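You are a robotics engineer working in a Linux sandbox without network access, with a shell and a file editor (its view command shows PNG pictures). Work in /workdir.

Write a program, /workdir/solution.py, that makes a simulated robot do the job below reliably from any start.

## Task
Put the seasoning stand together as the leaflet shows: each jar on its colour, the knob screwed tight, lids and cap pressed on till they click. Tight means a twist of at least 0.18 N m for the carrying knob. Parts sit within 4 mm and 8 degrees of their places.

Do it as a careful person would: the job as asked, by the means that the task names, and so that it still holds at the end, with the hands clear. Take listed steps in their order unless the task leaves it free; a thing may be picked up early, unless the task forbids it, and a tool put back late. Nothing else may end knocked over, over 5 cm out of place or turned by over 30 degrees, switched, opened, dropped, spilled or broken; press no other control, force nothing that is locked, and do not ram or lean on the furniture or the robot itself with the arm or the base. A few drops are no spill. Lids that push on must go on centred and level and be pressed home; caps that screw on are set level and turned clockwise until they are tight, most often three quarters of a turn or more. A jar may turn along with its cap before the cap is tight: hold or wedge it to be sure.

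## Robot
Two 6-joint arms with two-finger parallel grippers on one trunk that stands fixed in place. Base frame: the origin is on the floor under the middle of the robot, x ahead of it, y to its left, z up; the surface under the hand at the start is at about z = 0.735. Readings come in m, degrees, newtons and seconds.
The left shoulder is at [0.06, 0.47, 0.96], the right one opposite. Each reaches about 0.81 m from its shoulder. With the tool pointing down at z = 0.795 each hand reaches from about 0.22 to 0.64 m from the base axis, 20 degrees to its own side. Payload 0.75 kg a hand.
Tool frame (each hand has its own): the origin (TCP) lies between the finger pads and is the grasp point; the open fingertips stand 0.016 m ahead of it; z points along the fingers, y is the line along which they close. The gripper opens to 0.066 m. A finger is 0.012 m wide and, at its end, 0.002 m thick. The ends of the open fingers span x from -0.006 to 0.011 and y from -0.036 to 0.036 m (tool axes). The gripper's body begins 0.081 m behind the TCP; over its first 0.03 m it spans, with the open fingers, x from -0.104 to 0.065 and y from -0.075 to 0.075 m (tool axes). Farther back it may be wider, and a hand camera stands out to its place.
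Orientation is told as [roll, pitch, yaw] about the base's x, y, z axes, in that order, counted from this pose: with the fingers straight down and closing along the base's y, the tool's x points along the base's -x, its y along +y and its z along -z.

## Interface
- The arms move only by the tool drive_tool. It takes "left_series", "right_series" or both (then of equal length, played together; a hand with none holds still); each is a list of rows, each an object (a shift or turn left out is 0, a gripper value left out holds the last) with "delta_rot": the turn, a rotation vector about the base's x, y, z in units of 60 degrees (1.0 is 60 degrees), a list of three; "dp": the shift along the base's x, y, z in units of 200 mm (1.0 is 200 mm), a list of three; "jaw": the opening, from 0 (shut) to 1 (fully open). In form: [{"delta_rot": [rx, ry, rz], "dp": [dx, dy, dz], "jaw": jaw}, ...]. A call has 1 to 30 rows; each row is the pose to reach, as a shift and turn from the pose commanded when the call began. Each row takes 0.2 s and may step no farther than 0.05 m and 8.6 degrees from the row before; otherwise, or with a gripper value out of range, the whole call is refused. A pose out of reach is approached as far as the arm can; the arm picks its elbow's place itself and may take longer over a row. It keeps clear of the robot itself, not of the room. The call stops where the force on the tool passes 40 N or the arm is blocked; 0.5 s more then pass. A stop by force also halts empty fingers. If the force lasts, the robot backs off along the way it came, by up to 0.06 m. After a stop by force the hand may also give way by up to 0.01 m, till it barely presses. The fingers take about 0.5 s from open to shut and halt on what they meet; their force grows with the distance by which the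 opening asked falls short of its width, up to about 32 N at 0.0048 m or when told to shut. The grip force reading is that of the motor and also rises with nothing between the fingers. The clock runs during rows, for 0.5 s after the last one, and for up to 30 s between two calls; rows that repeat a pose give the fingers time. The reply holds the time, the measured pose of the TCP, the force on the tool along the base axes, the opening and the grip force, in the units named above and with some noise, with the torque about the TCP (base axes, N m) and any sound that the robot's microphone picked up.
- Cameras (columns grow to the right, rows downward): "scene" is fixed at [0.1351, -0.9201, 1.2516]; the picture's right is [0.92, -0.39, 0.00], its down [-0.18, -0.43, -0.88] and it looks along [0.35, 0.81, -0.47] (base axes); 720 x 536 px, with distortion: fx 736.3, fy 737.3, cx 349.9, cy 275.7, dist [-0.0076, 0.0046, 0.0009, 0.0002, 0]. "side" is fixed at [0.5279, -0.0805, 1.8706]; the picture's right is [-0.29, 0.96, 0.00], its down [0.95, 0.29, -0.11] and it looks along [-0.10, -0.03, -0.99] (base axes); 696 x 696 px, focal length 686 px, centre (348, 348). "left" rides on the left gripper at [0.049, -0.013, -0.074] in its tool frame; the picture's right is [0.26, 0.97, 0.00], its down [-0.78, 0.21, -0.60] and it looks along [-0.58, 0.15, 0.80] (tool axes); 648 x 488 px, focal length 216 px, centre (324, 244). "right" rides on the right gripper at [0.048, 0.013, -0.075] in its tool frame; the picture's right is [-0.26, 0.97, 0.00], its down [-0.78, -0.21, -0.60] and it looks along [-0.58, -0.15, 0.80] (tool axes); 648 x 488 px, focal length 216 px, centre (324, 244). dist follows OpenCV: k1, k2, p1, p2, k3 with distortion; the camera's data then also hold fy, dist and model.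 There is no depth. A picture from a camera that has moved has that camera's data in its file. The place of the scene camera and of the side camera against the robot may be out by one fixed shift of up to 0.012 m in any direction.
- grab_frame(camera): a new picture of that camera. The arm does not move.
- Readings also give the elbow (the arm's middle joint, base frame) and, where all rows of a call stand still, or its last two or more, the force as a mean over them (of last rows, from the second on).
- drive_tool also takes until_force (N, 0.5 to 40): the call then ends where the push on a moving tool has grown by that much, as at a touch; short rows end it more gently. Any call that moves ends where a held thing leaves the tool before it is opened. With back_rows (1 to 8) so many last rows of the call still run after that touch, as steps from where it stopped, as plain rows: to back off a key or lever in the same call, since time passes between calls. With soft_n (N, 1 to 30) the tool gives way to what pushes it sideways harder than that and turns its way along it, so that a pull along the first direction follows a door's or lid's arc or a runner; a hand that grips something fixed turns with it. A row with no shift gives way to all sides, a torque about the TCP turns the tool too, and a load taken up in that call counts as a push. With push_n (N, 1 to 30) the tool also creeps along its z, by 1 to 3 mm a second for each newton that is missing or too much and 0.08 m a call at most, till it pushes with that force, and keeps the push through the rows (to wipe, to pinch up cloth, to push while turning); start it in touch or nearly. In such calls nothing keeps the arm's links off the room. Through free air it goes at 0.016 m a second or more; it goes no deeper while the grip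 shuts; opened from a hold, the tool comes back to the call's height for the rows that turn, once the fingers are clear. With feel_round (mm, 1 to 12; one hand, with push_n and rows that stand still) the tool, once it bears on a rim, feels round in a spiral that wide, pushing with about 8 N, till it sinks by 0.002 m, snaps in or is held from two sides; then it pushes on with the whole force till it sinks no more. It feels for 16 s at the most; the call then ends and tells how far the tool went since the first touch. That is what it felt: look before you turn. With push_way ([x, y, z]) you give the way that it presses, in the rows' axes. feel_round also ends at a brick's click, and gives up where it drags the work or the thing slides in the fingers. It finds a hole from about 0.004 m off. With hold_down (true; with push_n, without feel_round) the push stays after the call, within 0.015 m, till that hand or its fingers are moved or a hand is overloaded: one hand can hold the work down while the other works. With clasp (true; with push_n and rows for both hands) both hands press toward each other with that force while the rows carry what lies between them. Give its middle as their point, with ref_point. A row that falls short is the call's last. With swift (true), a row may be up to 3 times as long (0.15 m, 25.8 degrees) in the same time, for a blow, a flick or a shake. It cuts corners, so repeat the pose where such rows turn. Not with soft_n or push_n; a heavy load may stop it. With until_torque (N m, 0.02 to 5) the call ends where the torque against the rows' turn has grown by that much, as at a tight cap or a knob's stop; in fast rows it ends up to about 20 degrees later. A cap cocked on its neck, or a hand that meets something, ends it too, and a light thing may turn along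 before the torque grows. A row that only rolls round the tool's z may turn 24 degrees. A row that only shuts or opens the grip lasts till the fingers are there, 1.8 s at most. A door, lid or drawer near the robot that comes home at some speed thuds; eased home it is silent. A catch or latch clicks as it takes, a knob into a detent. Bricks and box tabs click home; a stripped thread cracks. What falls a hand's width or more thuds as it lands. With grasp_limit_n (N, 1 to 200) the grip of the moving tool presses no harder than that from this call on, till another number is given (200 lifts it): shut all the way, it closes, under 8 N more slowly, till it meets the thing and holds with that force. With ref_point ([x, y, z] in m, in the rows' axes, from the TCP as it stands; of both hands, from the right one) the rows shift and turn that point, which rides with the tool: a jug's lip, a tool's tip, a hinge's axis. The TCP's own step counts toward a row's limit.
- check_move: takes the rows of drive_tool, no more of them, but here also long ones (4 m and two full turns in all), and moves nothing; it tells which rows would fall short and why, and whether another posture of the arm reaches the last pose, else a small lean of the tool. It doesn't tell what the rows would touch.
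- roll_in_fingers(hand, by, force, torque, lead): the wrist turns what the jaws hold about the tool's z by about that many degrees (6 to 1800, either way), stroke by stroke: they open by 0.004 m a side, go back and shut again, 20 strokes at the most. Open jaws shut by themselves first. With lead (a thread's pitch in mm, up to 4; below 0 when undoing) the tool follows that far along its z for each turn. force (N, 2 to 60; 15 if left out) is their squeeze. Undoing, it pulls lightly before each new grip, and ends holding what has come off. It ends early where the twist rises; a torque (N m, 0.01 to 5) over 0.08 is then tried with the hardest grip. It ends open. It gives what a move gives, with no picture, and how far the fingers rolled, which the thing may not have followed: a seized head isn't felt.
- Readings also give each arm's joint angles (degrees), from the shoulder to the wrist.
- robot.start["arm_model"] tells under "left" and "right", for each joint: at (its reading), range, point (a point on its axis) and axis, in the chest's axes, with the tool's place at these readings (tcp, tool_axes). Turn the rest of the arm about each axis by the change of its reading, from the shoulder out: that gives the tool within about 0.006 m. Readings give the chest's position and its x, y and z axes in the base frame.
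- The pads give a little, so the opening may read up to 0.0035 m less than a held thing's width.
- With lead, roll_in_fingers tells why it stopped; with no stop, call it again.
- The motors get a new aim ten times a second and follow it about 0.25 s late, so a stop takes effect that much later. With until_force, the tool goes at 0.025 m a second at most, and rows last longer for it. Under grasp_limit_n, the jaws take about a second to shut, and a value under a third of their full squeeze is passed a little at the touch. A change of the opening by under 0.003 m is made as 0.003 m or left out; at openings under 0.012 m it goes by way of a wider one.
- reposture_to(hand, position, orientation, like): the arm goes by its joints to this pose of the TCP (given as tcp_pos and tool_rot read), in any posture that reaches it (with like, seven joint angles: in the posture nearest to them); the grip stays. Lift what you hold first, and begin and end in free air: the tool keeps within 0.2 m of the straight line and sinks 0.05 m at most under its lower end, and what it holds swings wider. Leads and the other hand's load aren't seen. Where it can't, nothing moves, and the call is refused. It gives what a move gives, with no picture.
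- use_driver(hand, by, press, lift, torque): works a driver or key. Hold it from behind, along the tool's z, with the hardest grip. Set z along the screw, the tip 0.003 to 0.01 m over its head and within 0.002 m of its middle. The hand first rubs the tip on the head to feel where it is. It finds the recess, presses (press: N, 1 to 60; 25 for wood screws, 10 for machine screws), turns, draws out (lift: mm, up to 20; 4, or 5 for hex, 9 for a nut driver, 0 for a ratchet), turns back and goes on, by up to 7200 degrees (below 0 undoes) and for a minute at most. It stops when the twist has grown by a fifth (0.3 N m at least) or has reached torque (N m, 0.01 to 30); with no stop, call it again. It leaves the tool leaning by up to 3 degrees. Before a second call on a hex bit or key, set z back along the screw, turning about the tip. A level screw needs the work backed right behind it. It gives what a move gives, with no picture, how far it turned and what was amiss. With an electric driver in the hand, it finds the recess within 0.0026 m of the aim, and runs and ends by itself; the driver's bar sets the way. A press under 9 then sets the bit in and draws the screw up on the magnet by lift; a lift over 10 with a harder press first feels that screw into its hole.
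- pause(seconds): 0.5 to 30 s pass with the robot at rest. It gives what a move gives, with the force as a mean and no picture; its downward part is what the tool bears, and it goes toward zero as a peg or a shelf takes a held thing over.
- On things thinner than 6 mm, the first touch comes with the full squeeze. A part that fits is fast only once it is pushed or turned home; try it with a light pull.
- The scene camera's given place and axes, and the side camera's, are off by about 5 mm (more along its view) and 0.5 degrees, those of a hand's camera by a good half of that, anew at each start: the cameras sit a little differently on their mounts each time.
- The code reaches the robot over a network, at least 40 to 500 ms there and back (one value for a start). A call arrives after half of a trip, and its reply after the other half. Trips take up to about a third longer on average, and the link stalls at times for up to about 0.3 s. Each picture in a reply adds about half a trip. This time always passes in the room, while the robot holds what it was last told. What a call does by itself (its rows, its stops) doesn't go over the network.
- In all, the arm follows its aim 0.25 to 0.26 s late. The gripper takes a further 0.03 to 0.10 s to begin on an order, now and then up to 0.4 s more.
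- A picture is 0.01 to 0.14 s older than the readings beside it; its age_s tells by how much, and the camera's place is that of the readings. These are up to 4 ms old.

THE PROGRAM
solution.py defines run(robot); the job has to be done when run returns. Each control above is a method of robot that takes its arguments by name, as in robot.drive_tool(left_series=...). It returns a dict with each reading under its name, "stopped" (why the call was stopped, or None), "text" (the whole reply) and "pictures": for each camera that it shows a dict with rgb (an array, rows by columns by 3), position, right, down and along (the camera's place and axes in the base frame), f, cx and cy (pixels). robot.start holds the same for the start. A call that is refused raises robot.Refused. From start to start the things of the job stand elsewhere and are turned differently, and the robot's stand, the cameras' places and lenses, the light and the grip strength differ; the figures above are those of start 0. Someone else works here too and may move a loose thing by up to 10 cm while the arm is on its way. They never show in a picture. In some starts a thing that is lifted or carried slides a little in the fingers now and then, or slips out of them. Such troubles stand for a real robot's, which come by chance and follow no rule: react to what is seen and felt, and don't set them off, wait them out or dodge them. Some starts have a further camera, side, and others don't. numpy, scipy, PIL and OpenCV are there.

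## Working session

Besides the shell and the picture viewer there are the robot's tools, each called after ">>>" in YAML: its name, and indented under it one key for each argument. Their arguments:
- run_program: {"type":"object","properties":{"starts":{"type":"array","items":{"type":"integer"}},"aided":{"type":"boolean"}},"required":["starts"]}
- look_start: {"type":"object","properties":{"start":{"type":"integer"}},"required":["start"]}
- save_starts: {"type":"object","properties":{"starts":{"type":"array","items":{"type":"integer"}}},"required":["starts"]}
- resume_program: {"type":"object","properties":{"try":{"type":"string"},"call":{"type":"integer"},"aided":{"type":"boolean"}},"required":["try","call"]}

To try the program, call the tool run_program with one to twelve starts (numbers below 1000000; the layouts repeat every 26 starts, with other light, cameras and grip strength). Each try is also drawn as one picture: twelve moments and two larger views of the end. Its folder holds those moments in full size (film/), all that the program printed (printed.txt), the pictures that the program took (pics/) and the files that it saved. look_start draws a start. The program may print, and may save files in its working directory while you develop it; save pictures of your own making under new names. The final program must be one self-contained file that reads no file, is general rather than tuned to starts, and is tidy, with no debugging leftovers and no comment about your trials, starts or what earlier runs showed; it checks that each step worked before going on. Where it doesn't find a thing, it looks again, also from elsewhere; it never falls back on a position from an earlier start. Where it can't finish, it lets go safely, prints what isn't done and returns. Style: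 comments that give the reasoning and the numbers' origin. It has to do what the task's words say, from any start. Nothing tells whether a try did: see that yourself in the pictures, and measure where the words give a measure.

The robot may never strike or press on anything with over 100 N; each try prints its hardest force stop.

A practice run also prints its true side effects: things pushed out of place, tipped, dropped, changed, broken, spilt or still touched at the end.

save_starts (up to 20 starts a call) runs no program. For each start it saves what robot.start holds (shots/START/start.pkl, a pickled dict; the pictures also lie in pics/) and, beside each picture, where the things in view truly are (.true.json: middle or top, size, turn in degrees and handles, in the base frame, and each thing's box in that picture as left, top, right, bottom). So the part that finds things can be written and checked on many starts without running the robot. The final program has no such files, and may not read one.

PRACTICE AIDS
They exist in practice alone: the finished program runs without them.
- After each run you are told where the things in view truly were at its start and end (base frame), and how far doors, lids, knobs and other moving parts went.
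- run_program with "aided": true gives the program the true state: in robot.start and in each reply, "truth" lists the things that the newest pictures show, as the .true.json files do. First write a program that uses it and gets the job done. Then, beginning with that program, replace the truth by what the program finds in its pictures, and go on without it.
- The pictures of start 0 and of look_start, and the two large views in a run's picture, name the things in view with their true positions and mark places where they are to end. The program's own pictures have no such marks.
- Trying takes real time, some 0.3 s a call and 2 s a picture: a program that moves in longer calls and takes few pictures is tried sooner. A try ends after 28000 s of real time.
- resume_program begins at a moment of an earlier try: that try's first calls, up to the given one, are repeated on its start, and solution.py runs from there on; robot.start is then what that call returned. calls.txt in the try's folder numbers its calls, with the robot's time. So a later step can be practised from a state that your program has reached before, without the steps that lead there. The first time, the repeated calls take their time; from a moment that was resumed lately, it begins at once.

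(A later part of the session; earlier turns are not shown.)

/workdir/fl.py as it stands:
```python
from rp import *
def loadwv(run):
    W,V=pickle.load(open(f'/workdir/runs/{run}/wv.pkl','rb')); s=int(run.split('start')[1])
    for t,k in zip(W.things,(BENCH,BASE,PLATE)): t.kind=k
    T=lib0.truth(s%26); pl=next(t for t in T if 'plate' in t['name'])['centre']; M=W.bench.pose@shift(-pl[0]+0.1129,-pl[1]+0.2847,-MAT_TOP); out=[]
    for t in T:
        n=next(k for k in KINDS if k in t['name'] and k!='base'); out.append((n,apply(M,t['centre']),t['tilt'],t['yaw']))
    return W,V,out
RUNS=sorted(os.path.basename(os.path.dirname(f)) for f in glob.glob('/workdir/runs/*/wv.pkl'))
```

```bash
cd /workdir && cat src/j_find.py src/c_see.py
```

```text
# ---------------------------------------------------------------- finding things

def grid(x0, x1, y0, y1, step):
    return np.array([(x, y, 0) for x in np.arange(x0, x1, step) for y in np.arange(y0, y1, step)])


def outline_scores(view, solids, motions, most, covers=()):
    """How well the solids' edges lie on the picture's after each of many small motions, and the share in sight."""
    points, tangents = visible_edges(view, solids, covers, most=most)
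    if len(points) < 8:
        return np.zeros((2, len(motions)))
    along = view.project(points + 1e-4 * tangents) - view.project(points)
    ways = np.round(np.arctan2(along[:, 1], along[:, 0]) / (np.pi / 8)).astype(int) % 8
    found = []
    for batch in np.array_split(motions, 1 + len(motions) // 400):
        pixels = view.project(apply(batch, points))
        x, y = np.moveaxis((pixels + 0.5).clip(0, view.size - 1).astype(int), -1, 0)
        shown = view.shows(pixels)
        found.append([(view.edge_map[y, x, ways] * shown).sum(1) / (100 * (shown.sum(1) + 4)), shown.mean(1)])
    return np.hstack(found)


def find_bench(view):
    """The mat's pose in the scene camera's picture, wherever it lies within the arms' reach."""
    best = []
    for angle in np.arange(-6, 7, 2) * DEG:
        pose, shifts = frame(rot_z(angle), [0.48, 0, MAT_TOP]), frame(pos=grid(-0.12, 0.12, -0.3, 0.3, 5 * MM))
        scores = np.prod(outline_scores(view, [(shape, pose) for shape in BENCH.seen + BASE.seen], shifts, 150), 0)
        best.append((scores.max(), shifts[scores.argmax()] @ pose))
    return max(best, key=lambda found: found[0])[1]


# A part's colour as log(R/G), log(B/G) and log(G), each less the mat's in the same picture, which takes out
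# the camera's cast; then the radius and height (mm) of a ring of points that lie within that colour.
TINTS = {"spoon": (0.53, -0.49, -0.3, 3, 45), "plate": (0.38, -0.42, 0.3, 9, 5), "pot": (-0.49, 0.49, -0.5, 6, 35),
         "cap": (0.37, -0.85, 0, 7, 12), "pickle": (0.05, -0.47, 0.1, 12, 30), "chilli": (0.72, -0.26, -0.2, 12, 30),
         "sugar": (0.24, 0.09, 0.5, 12, 30), "lid": (0.25, 0.14, -0.1, 19, 9), "knob": (0.56, -0.09, -0.4, 8, 78),
         "peanut": (0.38, -0.19, 0.2, 12, 30), "spacer": (0.42, -0.28, 0.1, 7, 20)}


def ground(world, places, skip):
    """The height of what a part would lie on at each place."""
    heights = np.full(len(places), TABLE_TOP)
    for thing in {world.bench, world.base, world.plate} - {skip}:
        slab, local = thing.kind.seen[0], apply(inverse(thing.pose), places)
        over = ((local > slab.low) & (local < slab.high))[:, :2].all(1)
        heights[over] = np.maximum(heights[over], thing.pose[2, 3] + slab.high[2])
    return heights


def mat_pixels(world, view):
    mat = apply(world.bench.pose, grid(-0.08, 0.19, -0.41, 0.41, 10 * MM))
    pixels = view.project(mat[ground(world, mat, None) < MAT_TOP + 5 * MM])
    return pixels[view.shows(pixels)]


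class Search:
    """Looks for a part in pictures taken from several sides: by its colour first, then by its outline."""

    def __init__(self, world, views, thing):
        self.world, self.views, self.thing, self.kind = world, views, thing, thing.kind
        *tint, radius, height = TINTS[thing.name.split()[0]]
        self.ring = circle(0, 0, height * MM, radius * MM)[::max(3, int(radius)), :3]
        self.colours = [self.colour_map(view, tint) for view in views]
        self.others = [other for other in world.known() if other is not thing]

    def colour_map(self, view, tint):
        logs = np.log(view.smooth + 4)
        logs = np.dstack([logs[..., 0] - logs[..., 1], logs[..., 2] - logs[..., 1], logs[..., 1]])
        mat = view.pick(logs, mat_pixels(self.world, view))
        # Of what lies there, the greener half is mat for sure.
        off = logs - np.median(mat[mat[:, 0] <= np.median(mat[:, 0])], 0) - tint
        return np.float16(np.exp(-0.5 * ((off / [0.14, 0.12 + 0.15 * abs(tint[1]), 0.9]) ** 2).sum(2)))

    def colour(self, poses):
        """How well the colour suits each pose in each picture, and how much that picture counts."""
        points, found = apply(poses, self.ring), []
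        for view, colours in zip(self.views, self.colours):
            pixels = view.project(points)
            shown = view.shows(pixels).mean(1)
            near = (0.25 / np.linalg.norm(points[:, 0] - view.eye, axis=1)).clip(0, 1) ** 2
            found.append([view.pick(colours, pixels).mean(1, dtype=float), near * shown ** 2])
        return np.moveaxis(found, 1, 0)

    def scores(self, pose, motions, covered=False):
        colours, weights = self.colour(motions @ pose)
        outlines = np.zeros(colours.shape)
        for k in np.argsort(-weights.mean(1))[:5]:
            covers = [solid for other in self.others if covered for solid in other.seen()]
            outlines[k], shown = outline_scores(self.views[k], [(shape, pose) for shape in self.kind.seen], motions, 30, covers)
            weights[k] *= shown
        weights *= outlines != 0
        return (weights * outlines * (0.25 + colours)).sum(0) / (weights.sum(0) + 0.3)

    def resting(self):
        """The ways in which the part may rest, each with its middle over the origin and its lowest point at zero."""
        rots = [np.eye(3)] if self.kind is not PLATE else list(rot_z(np.arange(-40, 41, 4) * DEG))
        if self.kind not in (LID, PLATE):
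            rots += list(rot_z(np.arange(0, 360, 20) * DEG) @ rot_y(np.pi / 2))
        poses = frame(np.array(rots)) @ shift(*-self.kind.middle)
        poses[:, 2, 3] -= apply(poses, self.kind.skin)[..., 2].min(1)
        return poses

    def free(self, middles, margin):
        """Which of these places no other part takes up. One of the same kind would be found a second time."""
        return np.min([distance_to(other.kind, other.pose, middles) - (other.kind is self.kind) * 3 * MM
                       for other in self.others], 0) > margin

    def candidates(self, places):
        places[:, 2] = ground(self.world, places, self.thing)
        found = []
        for pose in self.resting():
            free = self.free(places + apply(pose, self.kind.middle), 2 * MM)
            colours, weights = self.colour(frame(pos=places[free]) @ pose)
            likely = places[free][(colours * weights).sum(0) > 0.3 * weights.sum(0) + 0.02]
            # An outline hardly changes within 60 mm, so the places share it tile by tile.
            tiles = np.floor(likely[:, :2] / (60 * MM)) @ [1, 100]
            for tile in np.unique(tiles):
                here = likely[tiles == tile]
                middle = here.mean(0)
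                scores = self.scores(shift(*middle) @ pose, frame(pos=here - middle))
                found.append((scores.max(), shift(*here[scores.argmax()]) @ pose))
        return sorted(found, key=lambda candidate: -candidate[0])

    def refine(self, pose, grounded=True):
        """Random tries round a pose, ever closer: the part may also lean on the mat's edge."""
        for size in (1, 1, 0.6, 0.35, 0.2):
            steps = self.world.rng.normal(size=(200, 6)) * size * np.r_[[2.5 * MM] * 3, [6 * DEG] * 3]
            steps[0], middle = 0, apply(pose, self.kind.middle)
            motions = frame(Rotation.from_rotvec(steps[:, 3:]).as_matrix(), middle + steps[:, :3]) @ shift(*-middle)
            if grounded:  # it has to touch the ground, and would rather have its middle low
                points = apply(motions @ pose, self.kind.skin)
                under = ground(self.world, points.reshape(-1, 3), self.thing).reshape(points.shape[:2])
                motions[:, 2, 3] -= (points[..., 2] - under).min(1)
            scores = self.scores(pose, motions, covered=True) - 4 * grounded * (apply(motions, middle)[:, 2] - middle[2])
            pose = motions[scores.argmax()] @ pose
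        return scores.max(), pose

    def right_way_round(self, pose):
        """A lying jar's contents look alike from both ends; the empty neck of the glass tells where its mouth is.

        The spacer is alike at both ends, and easier to stand up if its top lies toward the robot.
        """
        def neck(pose):
            outlines, shown = np.array([outline_scores(view, [(NECK, pose)], np.eye(4)[None], 60, [(JAR.seen[0], pose)])
                                        for view in self.views])[..., 0].T
            weights = self.colour(pose[None])[1][:, 0] * shown * (outlines != 0)
            return outlines @ weights / (weights.sum() + 0.1)

        if pose[2, 2] > 0.5 or self.kind not in (JAR, SPACER):
            return pose
        other = pose @ frame(rot_y(np.pi), [0, 0, self.kind.seen[0].profile[:, 1].sum()])
        return max(pose, other, key=neck if self.kind is JAR else lambda pose: -pose[0, 2])

    def best(self, places, hints=()):
        """The score and pose of the likeliest find among these places, or at one of the poses hinted at."""
        found = [self.refine(pose) for _, pose in self.candidates(places)[:6]] + [self.refine(pose, False) for pose in hints]
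        found = [(score, pose) for score, pose in found if self.free(apply(pose, self.kind.middle)[None], 0)]
        score, pose = max(found, key=lambda find: find[0], default=(0, np.eye(4)))
        return score, self.right_way_round(pose)


def viewpoint(world, point, away):
    """The arm and pose that point at a place from so far away with least strain. There the fingers don't hide it."""
    options = []
    for arm in world.arms:
        way = point - SHOULDERS[arm.side]
        poses = np.array([pointing(point, np.arctan2(way[1], way[0]) * share, tilt * DEG) @ shift(0, 0, -away)
                          for share in (0.4, 0.7, 1) for tilt in range(0, 51, 5)])
        costs = posture_costs(arm, poses, 0) + np.where(clearance(world, poses, hand_balls(FULLY_OPEN)) < FAR, 9, 0)
        options.append((costs.min(), arm.side, arm, poses[costs.argmin()]))
    return min(options)[2:]


def look_round(world, places, away=0.2):
    """Pictures of places on the bench (x, y in mm) from above, all placed by the bench as it is known in the end."""
    places = np.clip(places, [-200, -480], [130, 360]) * MM
    stations, views = [viewpoint(world, apply(world.bench.pose, [x, y, 0]), away) for x, y in places], []
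    for arm in dict.fromkeys(arm for arm, _ in stations):
        rest(world, world.other(arm))
        arm.opening = FULLY_OPEN
        for pose in (pose for user, pose in stations if user is arm):
            free_move(world, arm, pose)
            view = world.look(arm)
            if view.placed and len(mat_pixels(world, view)) > 30:
                views.append((view, inverse(world.bench.pose) @ view.pose))
    for view, pose in views:
        view.pose = world.bench.pose @ pose
    return [view for view, _ in views]


# A picture shows about 180 by 400 mm of the table clear of the fingers, so these show every place at least twice.
# Each arm begins where the base or the plate is in sight, which place its camera best.
STATIONS = [(-40, -60), (-40, 140), (-40, 300), (110, 260), (130, 90), (130, -80), (130, -240), (130, -400), (0, -400),
            (0, -240), (-140, -400), (-140, -260), (-140, -120), (-140, 40)]
# What has been dropped may have rolled to the table's front edge or its ends.
OUTSKIRTS = [(-140, 200), (-100, 360), (-200, 330), (-200, 170), (-200, 20), (-200, -140), (-200, -300), (-200, -460)]
# The score of a find: true ones reach 0.33 to 0.6, look-alikes 0.3 at the most. Near that line, a closer look decides.
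FAINT, LIKELY, PLAIN = 0.18, 0.31, 0.36


def locate(world, thing, views, places, hints=()):
    """Search pictures for a part and, if it is there, note its pose. Gives whether it was found."""
    def search(views, places, hints):
        return Search(world, views, thing).best(places, hints) if views else (0, np.eye(4))

    score, pose = search(views, places, hints)
    lying, middle = pose[2, 2] < 0.5, apply(pose, thing.kind.middle)
    if score > FAINT and (score < PLAIN or lying and thing.kind is JAR):  # a jar's glass shows only from close by
        at, along = apply(inverse(world.bench.pose), middle)[:2] / MM, pose[:2, 2] if lying else np.array([0, 1])
        close = look_round(world, [at + reach * along - [15, 0] for reach in (-45, 0, 45)], 0.14)
        score, pose = search(close, grid(-0.03, 0.03, -0.03, 0.03, 4 * MM) + middle, [pose])
    if score > LIKELY:
        world.put(thing, pose, spread(2.5 * MM, (1 if thing is world.plate else 3) * DEG))
    return score > LIKELY


def table(world, front=-0.23, left=0.44):
    """Places on the table, out to so far in front of and to the left of the bench's origin."""
    return apply(world.bench.pose, grid(front, 0.25, -0.58, left, 4 * MM))


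def find_again(world, thing, spots=()):
    """Look for a part round where it was last, then everywhere. It may also be in or on top of one of the spots."""
    seats, found = [(spot.seat, spot.mouths) for spot in spots], False
    hints = [shift(0, 0, up) @ seat for seat, _ in seats for up in (0, 9.5 * MM)]
    if thing in world.stand:
        world.stand.remove(thing)
    if thing.place is not None:
        was, middle = thing.pose, thing.middle
        seats, hints = [(was, thing.mouths)] + seats, [was] + hints
        thing.holder, thing.place, thing.mouths = None, was if thing is world.plate else None, ()
        places = apply(inverse(world.bench.pose), middle)[:2] / MM + [(-70, -60), (50, -60), (50, 60), (-70, 60)]
        found = locate(world, thing, look_round(world, places), grid(-0.15, 0.15, -0.15, 0.15, 4 * MM) + middle, hints)
    if found or locate(world, thing, look_round(world, STATIONS + OUTSKIRTS), table(world, -0.31, 0.58), hints):
        for seat, mouths in seats:
            if mouths and np.linalg.norm((thing.pose - seat)[:2, 3]) < 6 * MM:
                thing.mouths = mouths
        if any(mouth.on in world.stand for mouth in thing.mouths):
            world.stand.append(thing)


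def survey(world):
    """Find the bench, then every part. The most striking ones come first, so the plainer can't be taken for them."""
    bench = world.bench
    bench.place = find_bench(View(world.robot.start["pictures"]["scene"]))
    world.doubt(bench, spread([20 * MM, 20 * MM, 0], [0, 0, 1 * DEG]))
    world.put(world.base, bench.pose, spread([3 * MM, 3 * MM, 0], [0, 0, 1 * DEG]))
    world.put(world.plate, bench.pose @ shift(*np.array(RAILS) * MM), spread([3 * MM, 3 * MM, 0.5 * MM], [0, 0, 1 * DEG]))
    for k, at in enumerate(COLLARS):
        spoon, spot = world.add(f"spoon {k + 1}", SPOON), collar(world, at)
        world.put(spoon, spot.seat, spread([0.7 * MM, 0.7 * MM, 0.3 * MM], [1.5 * DEG, 1.5 * DEG, 4 * DEG]))
        spoon.mouths = spot.mouths
    kinds = {"pot": POT, "cap": CAP, "pickle jar": JAR, "chilli jar": JAR, "sugar jar": JAR,
             **{f"lid {k + 1}": LID for k in range(4)}, "knob": KNOB, "peanut jar": JAR, "spacer": SPACER}
    missing = [world.add(name, kind) for name, kind in kinds.items()]
    for away in (0.2, 0.16):
        if missing:
            views = look_round(world, STATIONS, away)
            missing = [thing for thing in missing if not locate(world, thing, views, table(world))]


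# ---------------------------------------------------------------- fitting edges

class View:
    """A picture, with the pose of its camera (columns: right, down, along) as far as it is known."""

    def __init__(self, picture):
        rgb = np.ascontiguousarray(picture["rgb"])
        self.f, self.centre = picture["f"], np.array([picture["cx"], picture["cy"]]) - 0.5
        if "dist" in picture:
            lens, plain = (np.array([[self.f, 0, self.centre[0]], [0, fy, self.centre[1]], [0, 0, 1]])
                           for fy in (picture["fy"], self.f))
            rgb = cv2.undistort(rgb, lens, np.array(picture["dist"], float), None, plain)
        axes = np.array([picture["right"], picture["down"], picture["along"]], float).T
        self.pose = frame(Rotation.from_matrix(axes).as_matrix(), picture["position"])
        self.rgb, self.size = rgb, np.array(rgb.shape[1::-1])
        self.fingers = []

    @property
    @lru_cache(maxsize=1)  # big, and quickly made again
    def smooth(self):
        return cv2.GaussianBlur(self.rgb.astype(np.float32), (0, 0), 0.6)

    @property
    def eye(self):
        return self.pose[:3, 3]

    def covers(self):
        """The fingers in front of a hand's camera."""
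        return [(hull, self.pose @ pose) for hull, pose in self.fingers]

    def project(self, points):
        local = (points - self.eye) @ self.pose[:3, :3]
        return self.f * local[..., :2] / np.maximum(local[..., 2:], 1e-4) + self.centre

    def rays(self, pixels):
        flat = (np.asarray(pixels, float) - self.centre) / self.f
        return np.concatenate([flat, np.ones_like(flat[..., :1])], -1) @ self.pose[:3, :3].T

    def on_plane(self, pixels, height):
        rays = self.rays(pixels)
        return self.eye + rays * (height - self.eye[2]) / np.minimum(rays[..., 2:], -1e-6)

    def inside(self, pixels, margin=3):
        return np.all((pixels > margin) & (pixels < self.size - 1 - margin), axis=-1)

    def pick(self, image, pixels):
        """The image's value at the nearest pixels."""
        x, y = np.moveaxis((pixels + 0.5).clip(0, self.size - 1).astype(int), -1, 0)
        return image[y, x]

    @cached_property
    def edge_map(self):
        """For each pixel and each of 8 directions: how near an edge runs that way (%), less what is usual round there."""
        gx, gy = (cv2.Sobel(self.smooth, cv2.CV_32F, *order, scale=1 / 8) for order in ((1, 0), (0, 1)))
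        xx, xy, yy = (gx * gx).sum(2), (gx * gy).sum(2), (gy * gy).sum(2)
        across = np.arctan2(2 * xy, xx - yy) / 2
        strength = 1 - np.exp(-(xx + yy) / (0.07 * (cv2.blur(self.smooth.mean(2), (5, 5)) + 25)) ** 2)
        maps = [cv2.dilate(strength * np.sin(across - k * np.pi / 8) ** 8, np.ones((3, 3))) for k in range(8)]
        return np.dstack([np.int8(np.round(100 * cv2.GaussianBlur(m, (0, 0), 0.8) - 60 * cv2.GaussianBlur(m, (0, 0), 6)))
                          for m in maps])

    @cached_property
    def past_fingers(self):
        """Which pixels show the room and not the camera's own fingers."""
        pixels = np.moveaxis(np.mgrid[2:self.size[1]:4, 2:self.size[0]:4][::-1], 0, -1)
        behind = hidden(self.eye + self.rays(pixels).reshape(-1, 3), self.eye, self.covers(), 1.5 * MM)
        return cv2.resize(np.uint8(~behind).reshape(pixels.shape[:2]), tuple(self.size), interpolation=cv2.INTER_NEAREST) > 0

    def shows(self, pixels):
        return self.inside(pixels) & self.pick(self.past_fingers, pixels)

    def sample(self, image, pixels):
        pixels = pixels.astype(np.float32)
        return cv2.remap(image, pixels[..., 0], pixels[..., 1], cv2.INTER_LINEAR, borderMode=cv2.BORDER_REPLICATE)


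def hidden(points, eye, solids, skin):
    """Which points lie behind one of the solids, a list of (shape, pose), each grown by skin."""
    out = np.zeros(len(points), bool)
    for shape, pose in solids:
        back = inverse(pose)
        out |= shape.blocks(apply(back, points), apply(back, eye), skin)
    return out


def visible_edges(view, solids, covers, spacing=3.0, most=700):
    """Points and unit tangents on the edges of solids that the camera sees past the covers."""
    rows = []
    for shape, pose in solids:
        local = shape.edges(apply(inverse(pose), view.eye))
        rows.append(np.c_[apply(pose, local[:, :3]), local[:, 3:] @ pose[:3, :3].T])
    rows = np.vstack(rows)
    pixels = view.project(rows[:, :3])
    keep = view.inside(pixels)
    rows, pixels = rows[keep], pixels[keep]
    run = np.cumsum(np.linalg.norm(view.project(rows[:, :3] + rows[:, 3:]) - pixels, axis=1))
    if len(rows):
        rows = rows[np.diff(np.floor(run / max(spacing, run[-1] / (2 * most))), prepend=-1) > 0]
    rows = rows[~hidden(rows[:, :3], view.eye, solids, -0.3 * MM)]
    rows = rows[~hidden(rows[:, :3], view.eye, covers, 1.0 * MM)]
    return rows[:, :3], unit(rows[:, 3:])


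class Profiles:
    """How strongly the picture shows an edge at each offset across each expected edge point."""
    STEP = 0.5

    def __init__(self, view, points, tangents, pivot, reach):
        self.pixels = view.project(points)
        along = unit(view.project(points + 1e-4 * tangents) - self.pixels)
        self.normals = along[:, ::-1] * [1, -1]
        local = (points - view.eye) @ view.pose[:3, :3]
        pull = np.c_[self.normals, -(self.normals * local[:, :2]).sum(1) / local[:, 2]] * view.f / local[:, 2:]
        pull = pull @ view.pose[:3, :3].T
        self.rates = np.c_[pull, np.cross(points - pivot, pull)]  # pixels across the edge per unit of motion
        self.offsets = np.arange(-reach - 2, reach + 2.1, self.STEP)
        grid = self.pixels[:, None] + self.offsets[:, None] * self.normals[:, None]
        colour = sum(view.sample(view.smooth, grid + k * along[:, None]) for k in (-1.2, 0, 1.2)) / 3
        slope = ndimage.gaussian_filter1d(colour, 1.4, axis=1, order=1) / self.STEP
        # Contrast is judged against the local brightness, so that edges count alike in light and shade.
        # Its peak is found without that division, which would pull it to the darker side.
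        self.size = np.linalg.norm(slope, axis=2)
        level = ndimage.uniform_filter1d(colour.mean(2), 9, axis=1) + 25
        self.strength = 1 - np.exp(-(self.size / level / 0.055) ** 2)
        middle = self.size[:, 1:-1]
        self.peaks = np.pad((middle >= self.size[:, :-2]) & (middle > self.size[:, 2:]), ((0, 0), (1, 1)))
        bend = np.minimum(self.size[:, :-2] - 2 * middle + self.size[:, 2:], -1e-9)
        fine = np.pad(((self.size[:, :-2] - self.size[:, 2:]) / (2 * bend)).clip(-1, 1), ((0, 0), (1, 1)))
        self.places = self.offsets + fine * self.STEP

    def table(self, blur):
        """Closeness to a strong edge for every offset."""
        ticks = self.peaks * self.strength
        width = int(3 * blur / self.STEP)
        fall = -0.5 * (np.arange(-width, width + 1) * self.STEP / blur) ** 2
        return np.exp(ndimage.grey_dilation(np.log(ticks + 1e-3), structure=fall[None], mode="constant", cval=-7))

    def search(self, mean, cov, scatter, rng, tries=600):
        """The motion that lays most points on edges: random tries, narrowed round the best ones."""
        weight = np.linalg.inv(cov + 1e-14 * np.eye(6))
        base = np.arange(len(self.rates))[:, None] * len(self.offsets)
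        best = np.zeros((1, 6))
        for _ in range(7):
            sigma = np.sqrt(np.median(np.einsum("ij,jk,ik->i", self.rates, scatter, self.rates)))
            table = self.table(np.clip(0.35 * sigma, 0.8, 4)).ravel()
            steps = best[rng.integers(len(best), size=tries)]
            steps = np.vstack([best, steps + rng.multivariate_normal(np.zeros(6), scatter, tries, method="eigh")])
            index = ((self.rates @ steps.T - self.offsets[0]) / self.STEP + 0.5).astype(int)
            score = table[base + index.clip(0, len(self.offsets) - 1)].sum(0)
            score -= 0.004 * len(base) * np.einsum("ij,jk,ik->i", steps - mean, weight, steps - mean)
            best = steps[np.argsort(-score)[:12]]
            scatter = 0.3 * scatter + 0.15 * np.cov(best.T)
            if sigma < 0.8:
                break
        return best[0]

    def solve(self, step, mean, cov):
        """Robust least squares on the nearest edges; gives the motion, the edges' weight and pull, and matches."""
        weight = np.linalg.inv(cov + 1e-14 * np.eye(6))
        rows = np.arange(len(self.rates))
        for width in (1.6, 1.2, 0.9, 0.7, 0.7, 0.7):
            miss = self.places - (self.rates @ step)[:, None]
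            liking = self.peaks * self.strength * np.exp(-0.5 * (miss / (1.4 * width)) ** 2)
            pick = liking.argmax(1)
            match = liking[rows, pick]
            # Neighbouring points share their errors, so each counts as if it were good to 1 px only.
            normal, pull = (self.rates.T * match) @ self.rates, self.rates.T @ (match * self.places[rows, pick])
            step = np.linalg.solve(normal + weight, pull + weight @ mean)
        return step, normal, pull - normal @ mean, match


# A fit: the motion, what the edges alone say of it (as a weight and a weighted value), the share of
# the edge points that found an edge, and their number.
Fit = namedtuple("Fit", "motion weight pull share count")


def fit(view, solids, covers, cov, pivot, rng):
    """The rigid motion (about pivot, with prior cov) that lays the solids' edges on the picture's."""
    motion, wide = np.eye(4), cov
    for lap in range(5):
        points, tangents = visible_edges(view, [(s, motion @ p) for s, p in solids], covers)
        if len(points) < 8:
            return Fit(np.eye(4), np.zeros((6, 6)), np.zeros(6), 0.0, 0)
        here = apply(motion, pivot)
        mean = np.r_[pivot - here, -turn_of(motion[:3, :3])]
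        rates = Profiles(view, points, tangents, here, 0).rates
        sigma = np.sqrt(np.percentile(np.einsum("ij,jk,ik->i", rates, wide, rates), 80))
        profiles = Profiles(view, points, tangents, here, np.clip(3 * sigma, 3, 45).round())
        step = profiles.search(mean, cov, wide, rng) if sigma > 1 else np.zeros(6)
        step, weight, pull, match = profiles.solve(step, mean, cov)
        motion, wide = nudge(step, here) @ motion, wide / 16
        if sigma < 1 and np.abs(rates @ step).mean() < 1:
            break
    return Fit(motion, weight, pull, match.mean(), len(match))
```

```bash
cd /workdir && export OMP_NUM_THREADS=1 OPENBLAS_NUM_THREADS=1 && cat q12.py && python q12.py 020 | tail -60; cat ev.sh lg.sh mk.sh; ls runs | tail -15
```

```text
import glob,re,sys,pickle,collections
# per insertion: part, mouth, sequence of pecks/feels
S=collections.defaultdict(list)
for d in sorted(glob.glob('runs/%s_start*'%sys.argv[1])):
    L={l[0]:l for l in pickle.load(open(d+'/log.pkl','rb'))}
    part=None; seq=''; n0=None
    for l in open(d+'/log.txt'):
        m=re.match(r'(\d+) +(.*)',l)
        if not m: continue
        n,t=int(m[1]),m[2]
        if t.startswith('TAKE'): part=t.split()[1].split('(')[0]; part='jar' if 'jar' in t else part; seq=''
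        if t.startswith('carry'): n0=n
        if t.startswith('hover'): seq+='p'
        if t.startswith('felt'):
            s=L[n][3]['stopped'] or ''
            seq+='F' if 'sank' in s else 'f' if not s else 'S' if 'snap' in s or 'click' in s else '('+s[20:60]+')'
        if t.startswith('in '): S[part,t.split()[1] if part not in('lid',) else ''].append(seq+':%d'%(n-n0)); seq=''; n0=n
        if t.startswith('RECOVER') and seq: S[part,'fail'].append(d[-3:]+seq); seq=''
for k in sorted(S):
    c=collections.Counter(s.split(':')[0] for s in S[k]); n=[int(s.split(':')[1]) for s in S[k] if ':' in s]
    print(k,dict(c.most_common()),'calls %.1f'%(sum(n)/max(len(n),1)))
('cap', 'pot') {'p': 7, 'pF': 2} calls 9.2
('jar', 'base') {'p': 32, 'pF': 5, 'pf': 4, 'pfpfpf': 1, 'pfpF': 1} calls 12.5
('jar', 'plate') {'p': 37, 'pF': 4, 'pf': 3} calls 9.9
('knob', 'base') {'p': 9, 'pf': 1, 'pfp': 1} calls 15.5
('lid', '') {'p': 28, 'pf': 8, 'pF': 3, 'pfpfp': 1} calls 11.0
('plate', 'base') {'p': 7, 'pp': 4} calls 12.9
('pot', 'base') {'p': 9} calls 11.8
('pot', 'fail') {'111pfpfpfpfpf': 1} calls 0.0
('pot', 'plate') {'p': 9, 'pF': 1} calls 8.1
('spacer', 'base') {'p': 10, 'pF': 1} calls 10.6
('spoon', 'base') {'p': 30, 'pF': 6, 'pf': 2, 'pfpF': 1} calls 12.5
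('spoon', 'bench') {'p': 4, 'pF': 2} calls 13.5
('spoon', 'fail') {'125pf': 1} calls 0.0
('spoon', 'plate') {'p': 52, 'pF': 1} calls 9.9
#!/bin/bash
# ev.sh RUN [to] : compact events
awk -v b=${2:-9999} -v a=${3:-0} '$1<=b && $1>=a' /workdir/runs/$1/log.txt | grep -E "^[0-9]+ (TAKE|RECOVER|EARLY [a-z]|  DONE|   STOP|   >|  press|LOCATE .* False|Trace)" | grep -v "heard: snap" | sed -E 's/ +/ /g; s/\. / /g; s/\.\]/]/g; s/\[ /[/g; s/ tilt \[0 0\]//; s/stopped in row //; s/\(the readings.*//; s/; the commanded.*//; s/ op [0-9]+//; s/ at\[0 0 / @/; s/\| base foot/|B/; s/approached as far as the arm can//; s/TRUE d/T/; s/ yaw -?[0-9]+\.0$//' | cut -c1-${W:-135}
#!/bin/bash
# lg.sh RUN [from to] [all]
f=/workdir/runs/$1/log.txt
if [ -z "$2" ]; then grep -E "^[0-9]+ (TAKE|RECOVER|EARLY|  DONE|   STOP|   >|  press)" $f | cut -c1-${W:-170}
else awk -v a=$2 -v b=$3 '$1>=a && $1<=b' $f | cut -c1-${W:-170}; fi
#!/bin/bash
cd /workdir; cat src/[a-y]_*.py zdev.py "$@" > solution.py; python -m py_compile solution.py && wc -l solution.py
018_start43
018_start47
019_start38
020_start104
020_start106
020_start108
020_start111
020_start113
020_start114
020_start117
020_start119
020_start121
020_start122
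020_start125
020_start128
```

```bash
cd /workdir && export OMP_NUM_THREADS=1 OPENBLAS_NUM_THREADS=1 && cat q14.py && python q14.py 020 | cut -c1-170; cat t7.py dev.py ed.py
```

```text
from dev import *
import re
rows=[]
for d in sorted(glob.glob('runs/%s_start*'%sys.argv[1])):
    yaw={}; tk=None
    for l in open(d+'/log.txt'):
        m=re.search(r'TAKE (spoon \d).*: (\w+) at.*pitch (-?\d+) q\[(.*?)\]',l)
        if m: tk=(m[1],m[2],int(m[3]),np.array(m[4].split(),float)*DEG); continue
        m=re.search(r'carry cost .* q \[(.*?)\]',l)
        if m: qc=np.array(m[1].split(),float)*DEG
        m=re.search(r'DONE (spoon \d) foot \[(.*?)\] tilt.*? yaw (\S+) \|.* yaw (\S+) +TRUE.*yaw (\S+)',l)
        if m and tk:
            b=lambda q:np.degrees(np.arctan2(*forward(tk[1],q)[1::-1,1]))
            t0=yaw.get(m[1],0); t1=float(m[5])+90; yaw[m[1]]=t1
            f=lambda a:(a+90)%180-90
            rows.append((tk[1],tk[2],f(b(tk[3])-t0),f(b(qc)-t1),float(m[3])+float(m[4])-t1,d[-3:],m[2])); tk=None
for r in sorted(rows,key=lambda r:(r[1],round(r[2]/8))): print('%s pitch %d skew at take %.0f at end %.0f | est-true %.1f'%r[:5],r[5])
right pitch 0 skew at take -21 at end -17 | est-true 0.0 104
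right pitch 0 skew at take -21 at end -21 | est-true -0.7 108
right pitch 0 skew at take -22 at end -20 | est-true 0.6 108
right pitch 0 skew at take -17 at end -18 | est-true 0.1 122
right pitch 0 skew at take -13 at end -14 | est-true -0.3 125
left pitch 0 skew at take 18 at end 18 | est-true -0.1 111
left pitch 0 skew at take 18 at end 18 | est-true -0.1 111
left pitch 0 skew at take 17 at end 22 | est-true 1.6 113
left pitch 0 skew at take 15 at end 15 | est-true 0.3 119
right pitch 9 skew at take -16 at end -18 | est-true 0.1 104
right pitch 9 skew at take -15 at end -14 | est-true -0.1 119
right pitch 9 skew at take -17 at end -21 | est-true -0.4 121
right pitch 9 skew at take -18 at end -19 | est-true -0.2 121
right pitch 9 skew at take -12 at end -14 | est-true -0.4 128
right pitch 9 skew at take -12 at end -21 | est-true -2.8 125
left pitch 9 skew at take -0 at end -1 | est-true 0.7 119
left pitch 9 skew at take -0 at end 3 | est-true 0.7 119
right pitch 9 skew at take 1 at end 2 | est-true 0.7 119
right pitch 9 skew at take -1 at end 0 | est-true -0.4 128
left pitch 9 skew at take 17 at end 17 | est-true 0.4 104
left pitch 9 skew at take 17 at end 25 | est-true 3.8 108
left pitch 9 skew at take 19 at end 19 | est-true 1.1 111
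left pitch 9 skew at take 14 at end 18 | est-true 0.8 117
left pitch 9 skew at take 15 at end 16 | est-true 0.3 119
left pitch 9 skew at take 19 at end 19 | est-true 0.2 121
left pitch 9 skew at take 15 at end 15 | est-true 0.5 122
left pitch 9 skew at take 16 at end 14 | est-true -0.4 128
left pitch 9 skew at take 25 at end -1 | est-true -0.5 122
left pitch 18 skew at take -4 at end -3 | est-true 0.3 125
left pitch 18 skew at take -7 at end -5 | est-true -0.9 125
left pitch 18 skew at take 1 at end 2 | est-true 0.4 104
left pitch 18 skew at take 1 at end 3 | est-true -3.1 104
left pitch 18 skew at take 2 at end 1 | est-true -0.9 108
left pitch 18 skew at take 3 at end 2 | est-true -1.0 108
left pitch 18 skew at take 3 at end 3 | est-true 0.2 121
left pitch 18 skew at take -4 at end -4 | est-true 1.4 125
left pitch 18 skew at take 1 at end -0 | est-true 1.3 128
left pitch 18 skew at take -0 at end -0 | est-true 1.7 128
left pitch 18 skew at take 4 at end 5 | est-true 1.0 121
left pitch 18 skew at take 17 at end 16 | est-true -0.8 104
left pitch 18 skew at take 17 at end 25 | est-true 1.9 108
left pitch 18 skew at take 19 at end 17 | est-true 0.0 111
left pitch 18 skew at take 17 at end 18 | est-true -0.4 113
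left pitch 18 skew at take 14 at end 17 | est-true 1.5 122
left pitch 18 skew at take 15 at end 14 | est-true -0.6 128
left pitch 18 skew at take 20 at end 18 | est-true 0.8 121
right pitch 27 skew at take -20 at end -19 | est-true 0.3 122
right pitch 27 skew at take -11 at end -13 | est-true -0.8 113
left pitch 27 skew at take -4 at end -3 | est-true -0.2 125
left pitch 27 skew at take 11 at end 16 | est-true -0.3 125
left pitch 27 skew at take 17 at end 17 | est-true 1.5 113
left pitch 27 skew at take 23 at end 21 | est-true 3.6 117
right pitch 36 skew at take -13 at end -9 | est-true 1.0 113
right pitch 36 skew at take -15 at end -35 | est-true -1.5 117
right pitch 36 skew at take -17 at end -22 | est-true -0.9 117
left pitch 45 skew at take 11 at end 20 | est-true 5.0 117
from fl import *
import time
def build(r):
    W,V,T=loadwv(r); cnt={}
    for t in W.things: t.fast=False; t.alarms=0
    for a in W.arms: a.errors*=0
    for k,at in enumerate(COLLARS):
        s=W.add('spoon %d'%k,SPOON); sp=collar(W,at); W.put(s,sp.seat,spread(MM,DEG)); s.mouths=sp.mouths
    for n,c,tilt,yaw in T:
        if n in('spoon','plate'): continue
        cnt[n]=cnt.get(n,0)+1; th=W.add(n+' %d'%cnt[n],KINDS[n])
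        if tilt>5: p=Search(W,V,th).best(grid(-0.02,0.02,-0.02,0.02,4*MM)+c)[1]
        else: p=shift(c[0],c[1],ground(W,c[None],th)[0])
        W.put(th,p,spread(MM,DEG))
    th=W.add('cap',CAP); W.put(th,Search(W,V,th).best(table(W))[1],spread(MM,DEG))
    return W
def fake(W,parts,goal,shifts=2):
    for _ in range(6):
        moves={t:plan_move(W,t,goal) for t in parts}; t=min(moves,key=lambda t:moves[t].cost); m=moves[t]
        o=shifts and m.cost>14 and in_the_way(W,t,goal,m.cost)
        if o: shifts-=1; print('   SHIFT',o.name,'for',t.name,round(m.cost)); fake(W,[o],front_spot(W,o),shifts); continue
        if m.arm is None: print('   NONE',t.name,(t.pose[:3,3]/MM).round()); t.place=goal.seat; return t
        if m.cost>(5.5 if m.to is goal else 8): print('  ',desc(t,m).replace('. ',' ').replace('  ',' ').replace('  ',' '))
        N[0]+=1; t.place=m.to.seat; t.mouths=m.to.mouths
        if m.to is goal:
            if goal.mouths: W.stand.append(t)
            return t
N=[0]
if __name__=='__main__':
  for r in sys.argv[1:]:
    W=build(r); steps=leaflet(W); t0=time.time(); N[0]=0; S=shut_in(W,steps); print(r,int(r.split('start')[1])%26,'early',[t.name for t in S])
    for t in S:
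        if t.middle[0]>W.base.pose[0,3]: fake(W,[t],front_spot(W,t))
    done=[]
    for parts,goal in steps: done.append(fake(W,[p for p in parts if p not in done],goal))
    print('  %d moves %.0fs'%(N[0],time.time()-t0),flush=True)
import pickle,sys,glob
for f in sorted(glob.glob('/workdir/src/[a-y]_*.py')): exec(compile(open(f).read(),f,'exec'))
np.set_printoptions(linewidth=200,suppress=True,precision=2)
def sub(p,*pairs):
    p='/workdir/'+p; s=open(p).read()
    for a,b in zip(pairs[::2],pairs[1::2]):
        assert a in s,(p,a)
        s=s.replace(a,b)
    open(p,'w').write(s)
def between(p,a,b,new):
    p='/workdir/'+p; s=open(p).read(); i=s.index(a); j=s.index(b,i) if b else len(s)
    open(p,'w').write(s[:i]+new+s[j:])
```

```bash
cd /workdir && grep -n -E "TAKE spoon|DONE spoon" runs/020_start117/log.txt | cut -c1-210; cat mont.py
```

```text
357:637 TAKE spoon 1(z1.0): right at[ 0.  0. 63.] pitch 36 q[ 45.  67.  32.  29.  51. -40.] op 28 cost 5.7 to [ 570. -209.  758.] z1.0
379:676   DONE spoon 1 foot [  35.  -108.4   11.9] tilt [-0.6 -1.7] yaw 15.7 | base foot [3.8 8.  0. ] tilt [0. 0.] yaw -2.2  TRUE d[-3.  4. -2.] tilt 0 yaw -75.0
381:676 TAKE spoon 4(z1.0): left at[ 0.  0. 63.] pitch 9 q[-22.  33.  90.  -9.  53.  59.] op 28 cost 6.7 to [498.  87. 748.] z1.0
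401:709   DONE spoon 4 foot [-47.6 185.    0.2] tilt [ 0. -0.] yaw -15.0 | base foot [3.7 8.5 0. ] tilt [0. 0.] yaw -2.2  TRUE d[-3.  3. -1.] tilt 0 yaw -108.0
402:709 TAKE spoon 4(z1.0): right at[ 0.  0. 63.] pitch 36 q[ 48.  62.  41.  14.  42. -12.] op 28 cost 4.4 to [ 500. -206.  758.] z1.0
424:751   DONE spoon 4 foot [ -35.  -108.1    9.9] tilt [-0.1  0. ] yaw 0.2 | base foot [3.4 8.2 0. ] tilt [0. 0.] yaw -2.1  TRUE d[-3.  3. -1.] tilt 0 yaw -91.0
426:751 TAKE spoon 3(z1.0): left at[ 0.  0. 63.] pitch 45 q[-17.  34. 102. -67.  42. 113.] op 28 cost 5.4 to [577.   7. 758.] z1.0
466:813   DONE spoon 3 foot [ 34.2 108.2  10.3] tilt [-0.4  0.1] yaw -2.2 | base foot [2.5 9.6 0. ] tilt [0. 0.] yaw -0.8  TRUE d[-2.  3. -1.] tilt 0 yaw -98.0
468:813 TAKE spoon 2(z1.0): left at[ 0.  0. 63.] pitch 27 q[-31.  35.  90. -24.  37.  53.] op 28 cost 2.9 to [505.   9. 758.] z1.0
493:846   DONE spoon 2 foot [-35.  108.4   9.9] tilt [-0.3 -0.2] yaw -3.3 | base foot [ 1.9 11.1  0. ] tilt [0. 0.] yaw -1.1  TRUE d[-3.  4. -1.] tilt 0 yaw -98.0
import sys,glob,cv2,numpy as np
d=sorted(glob.glob('/workdir/runs/'+sys.argv[1]))[-1]; fs=sorted(glob.glob(d+'/s*.jpg'))
sel=eval(sys.argv[2]) if len(sys.argv)>2 else None
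if isinstance(sel,slice): fs=fs[sel]
elif isinstance(sel,tuple): fs=[f for f in fs if sel[0]<=int(f[-8:-4])<=sel[1]]
elif sel: fs=[f for f in fs if int(f[-8:-4]) in sel]
n=int(sys.argv[3]) if len(sys.argv)>3 else 3
ims=[cv2.imread(f) for f in fs]; print(len(ims)); ims+=[0*ims[0]]*(-len(ims)%n)
M=np.vstack([np.hstack(ims[i:i+n]) for i in range(0,len(ims),n)]); k=min(1,1800/M.shape[1],1800/M.shape[0])
cv2.imwrite('/workdir/v/a.png',cv2.resize(M,None,fx=k,fy=k,interpolation=cv2.INTER_AREA))
```

```bash
cd /workdir && sed -n 357,380p runs/020_start117/log.txt | cut -c1-150; python mont.py 020_start117 "(645,676)" 3
```

```text
637 TAKE spoon 1(z1.0): right at[ 0.  0. 63.] pitch 36 q[ 45.  67.  32.  29.  51. -40.] op 28 cost 5.7 to [ 570. -209.  758.] z1.0
639         look base 95/112 plate 96/104 bench 95/387 spoon 1 90/91
641         look base 81/216 plate 80/218 bench 89/302 spoon 1 84/97
643         look base 88/136 plate 87/134 bench 90/316 spoon 1 88/120
652         look base 97/73 plate 97/73 bench 93/366 spoon 1 86/84
652   held foot [38.1  0.2 58.4] axis [-35.3  -0.2 -54.7] 0.0106
652   carry cost 1.3 q [ 15.  41.  81.  49.  46. -85.] op 28
654         look base 73/308 plate 87/347 bench 97/203 spoon 1 66/84
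656         look base 75/302 plate 88/370 bench 95/196 spoon 1 72/84
659         look base 75/298 plate 87/365 bench 94/200 spoon 1 72/83
659     hover [-0.1 -0.3  3.2] tilt [-0.6  0.1]
660       sunk [-1.1  0.5 -6.6] F [-5. -0.  1.]
661         look base 76/291 plate 86/377 bench 95/192 spoon 1 73/71
661   in plate [-0.5  0.1 -6.4] foot [38.2 -0.9 58.8] axis [-35.    0.9 -55. ]
666         look base 81/282 plate 85/431 bench 95/166 spoon 1 75/56
670         look base 81/260 plate 85/432 bench 95/170 spoon 1 76/57
670     hover [0.8 0.2 1.5] tilt [ 0.1 -0.2]
671       sunk [ 1.6  0.8 -1.2] F [-4. -1.  4.]
672       sunk [ 0.6  0.2 -6.2] F [-4. -1.  3.]
673         look base 83/277 plate 86/432 bench 97/158 spoon 1 75/37
673   in base [ 0.4 -1.1 -6. ] foot [39.  -0.8 57.4] axis [-36.3   0.9 -53.6]
676         look base 75/327 plate 84/408 bench 98/219 spoon 1 82/72
676   DONE spoon 1 foot [  35.  -108.4   11.9] tilt [-0.6 -1.7] yaw 15.7 | base foot [3.8 8.  0. ] tilt [0. 0.] yaw -2.2  TRUE d[-3.  4. -2.] tilt 0 y
676 BRING spoon 2
9
```

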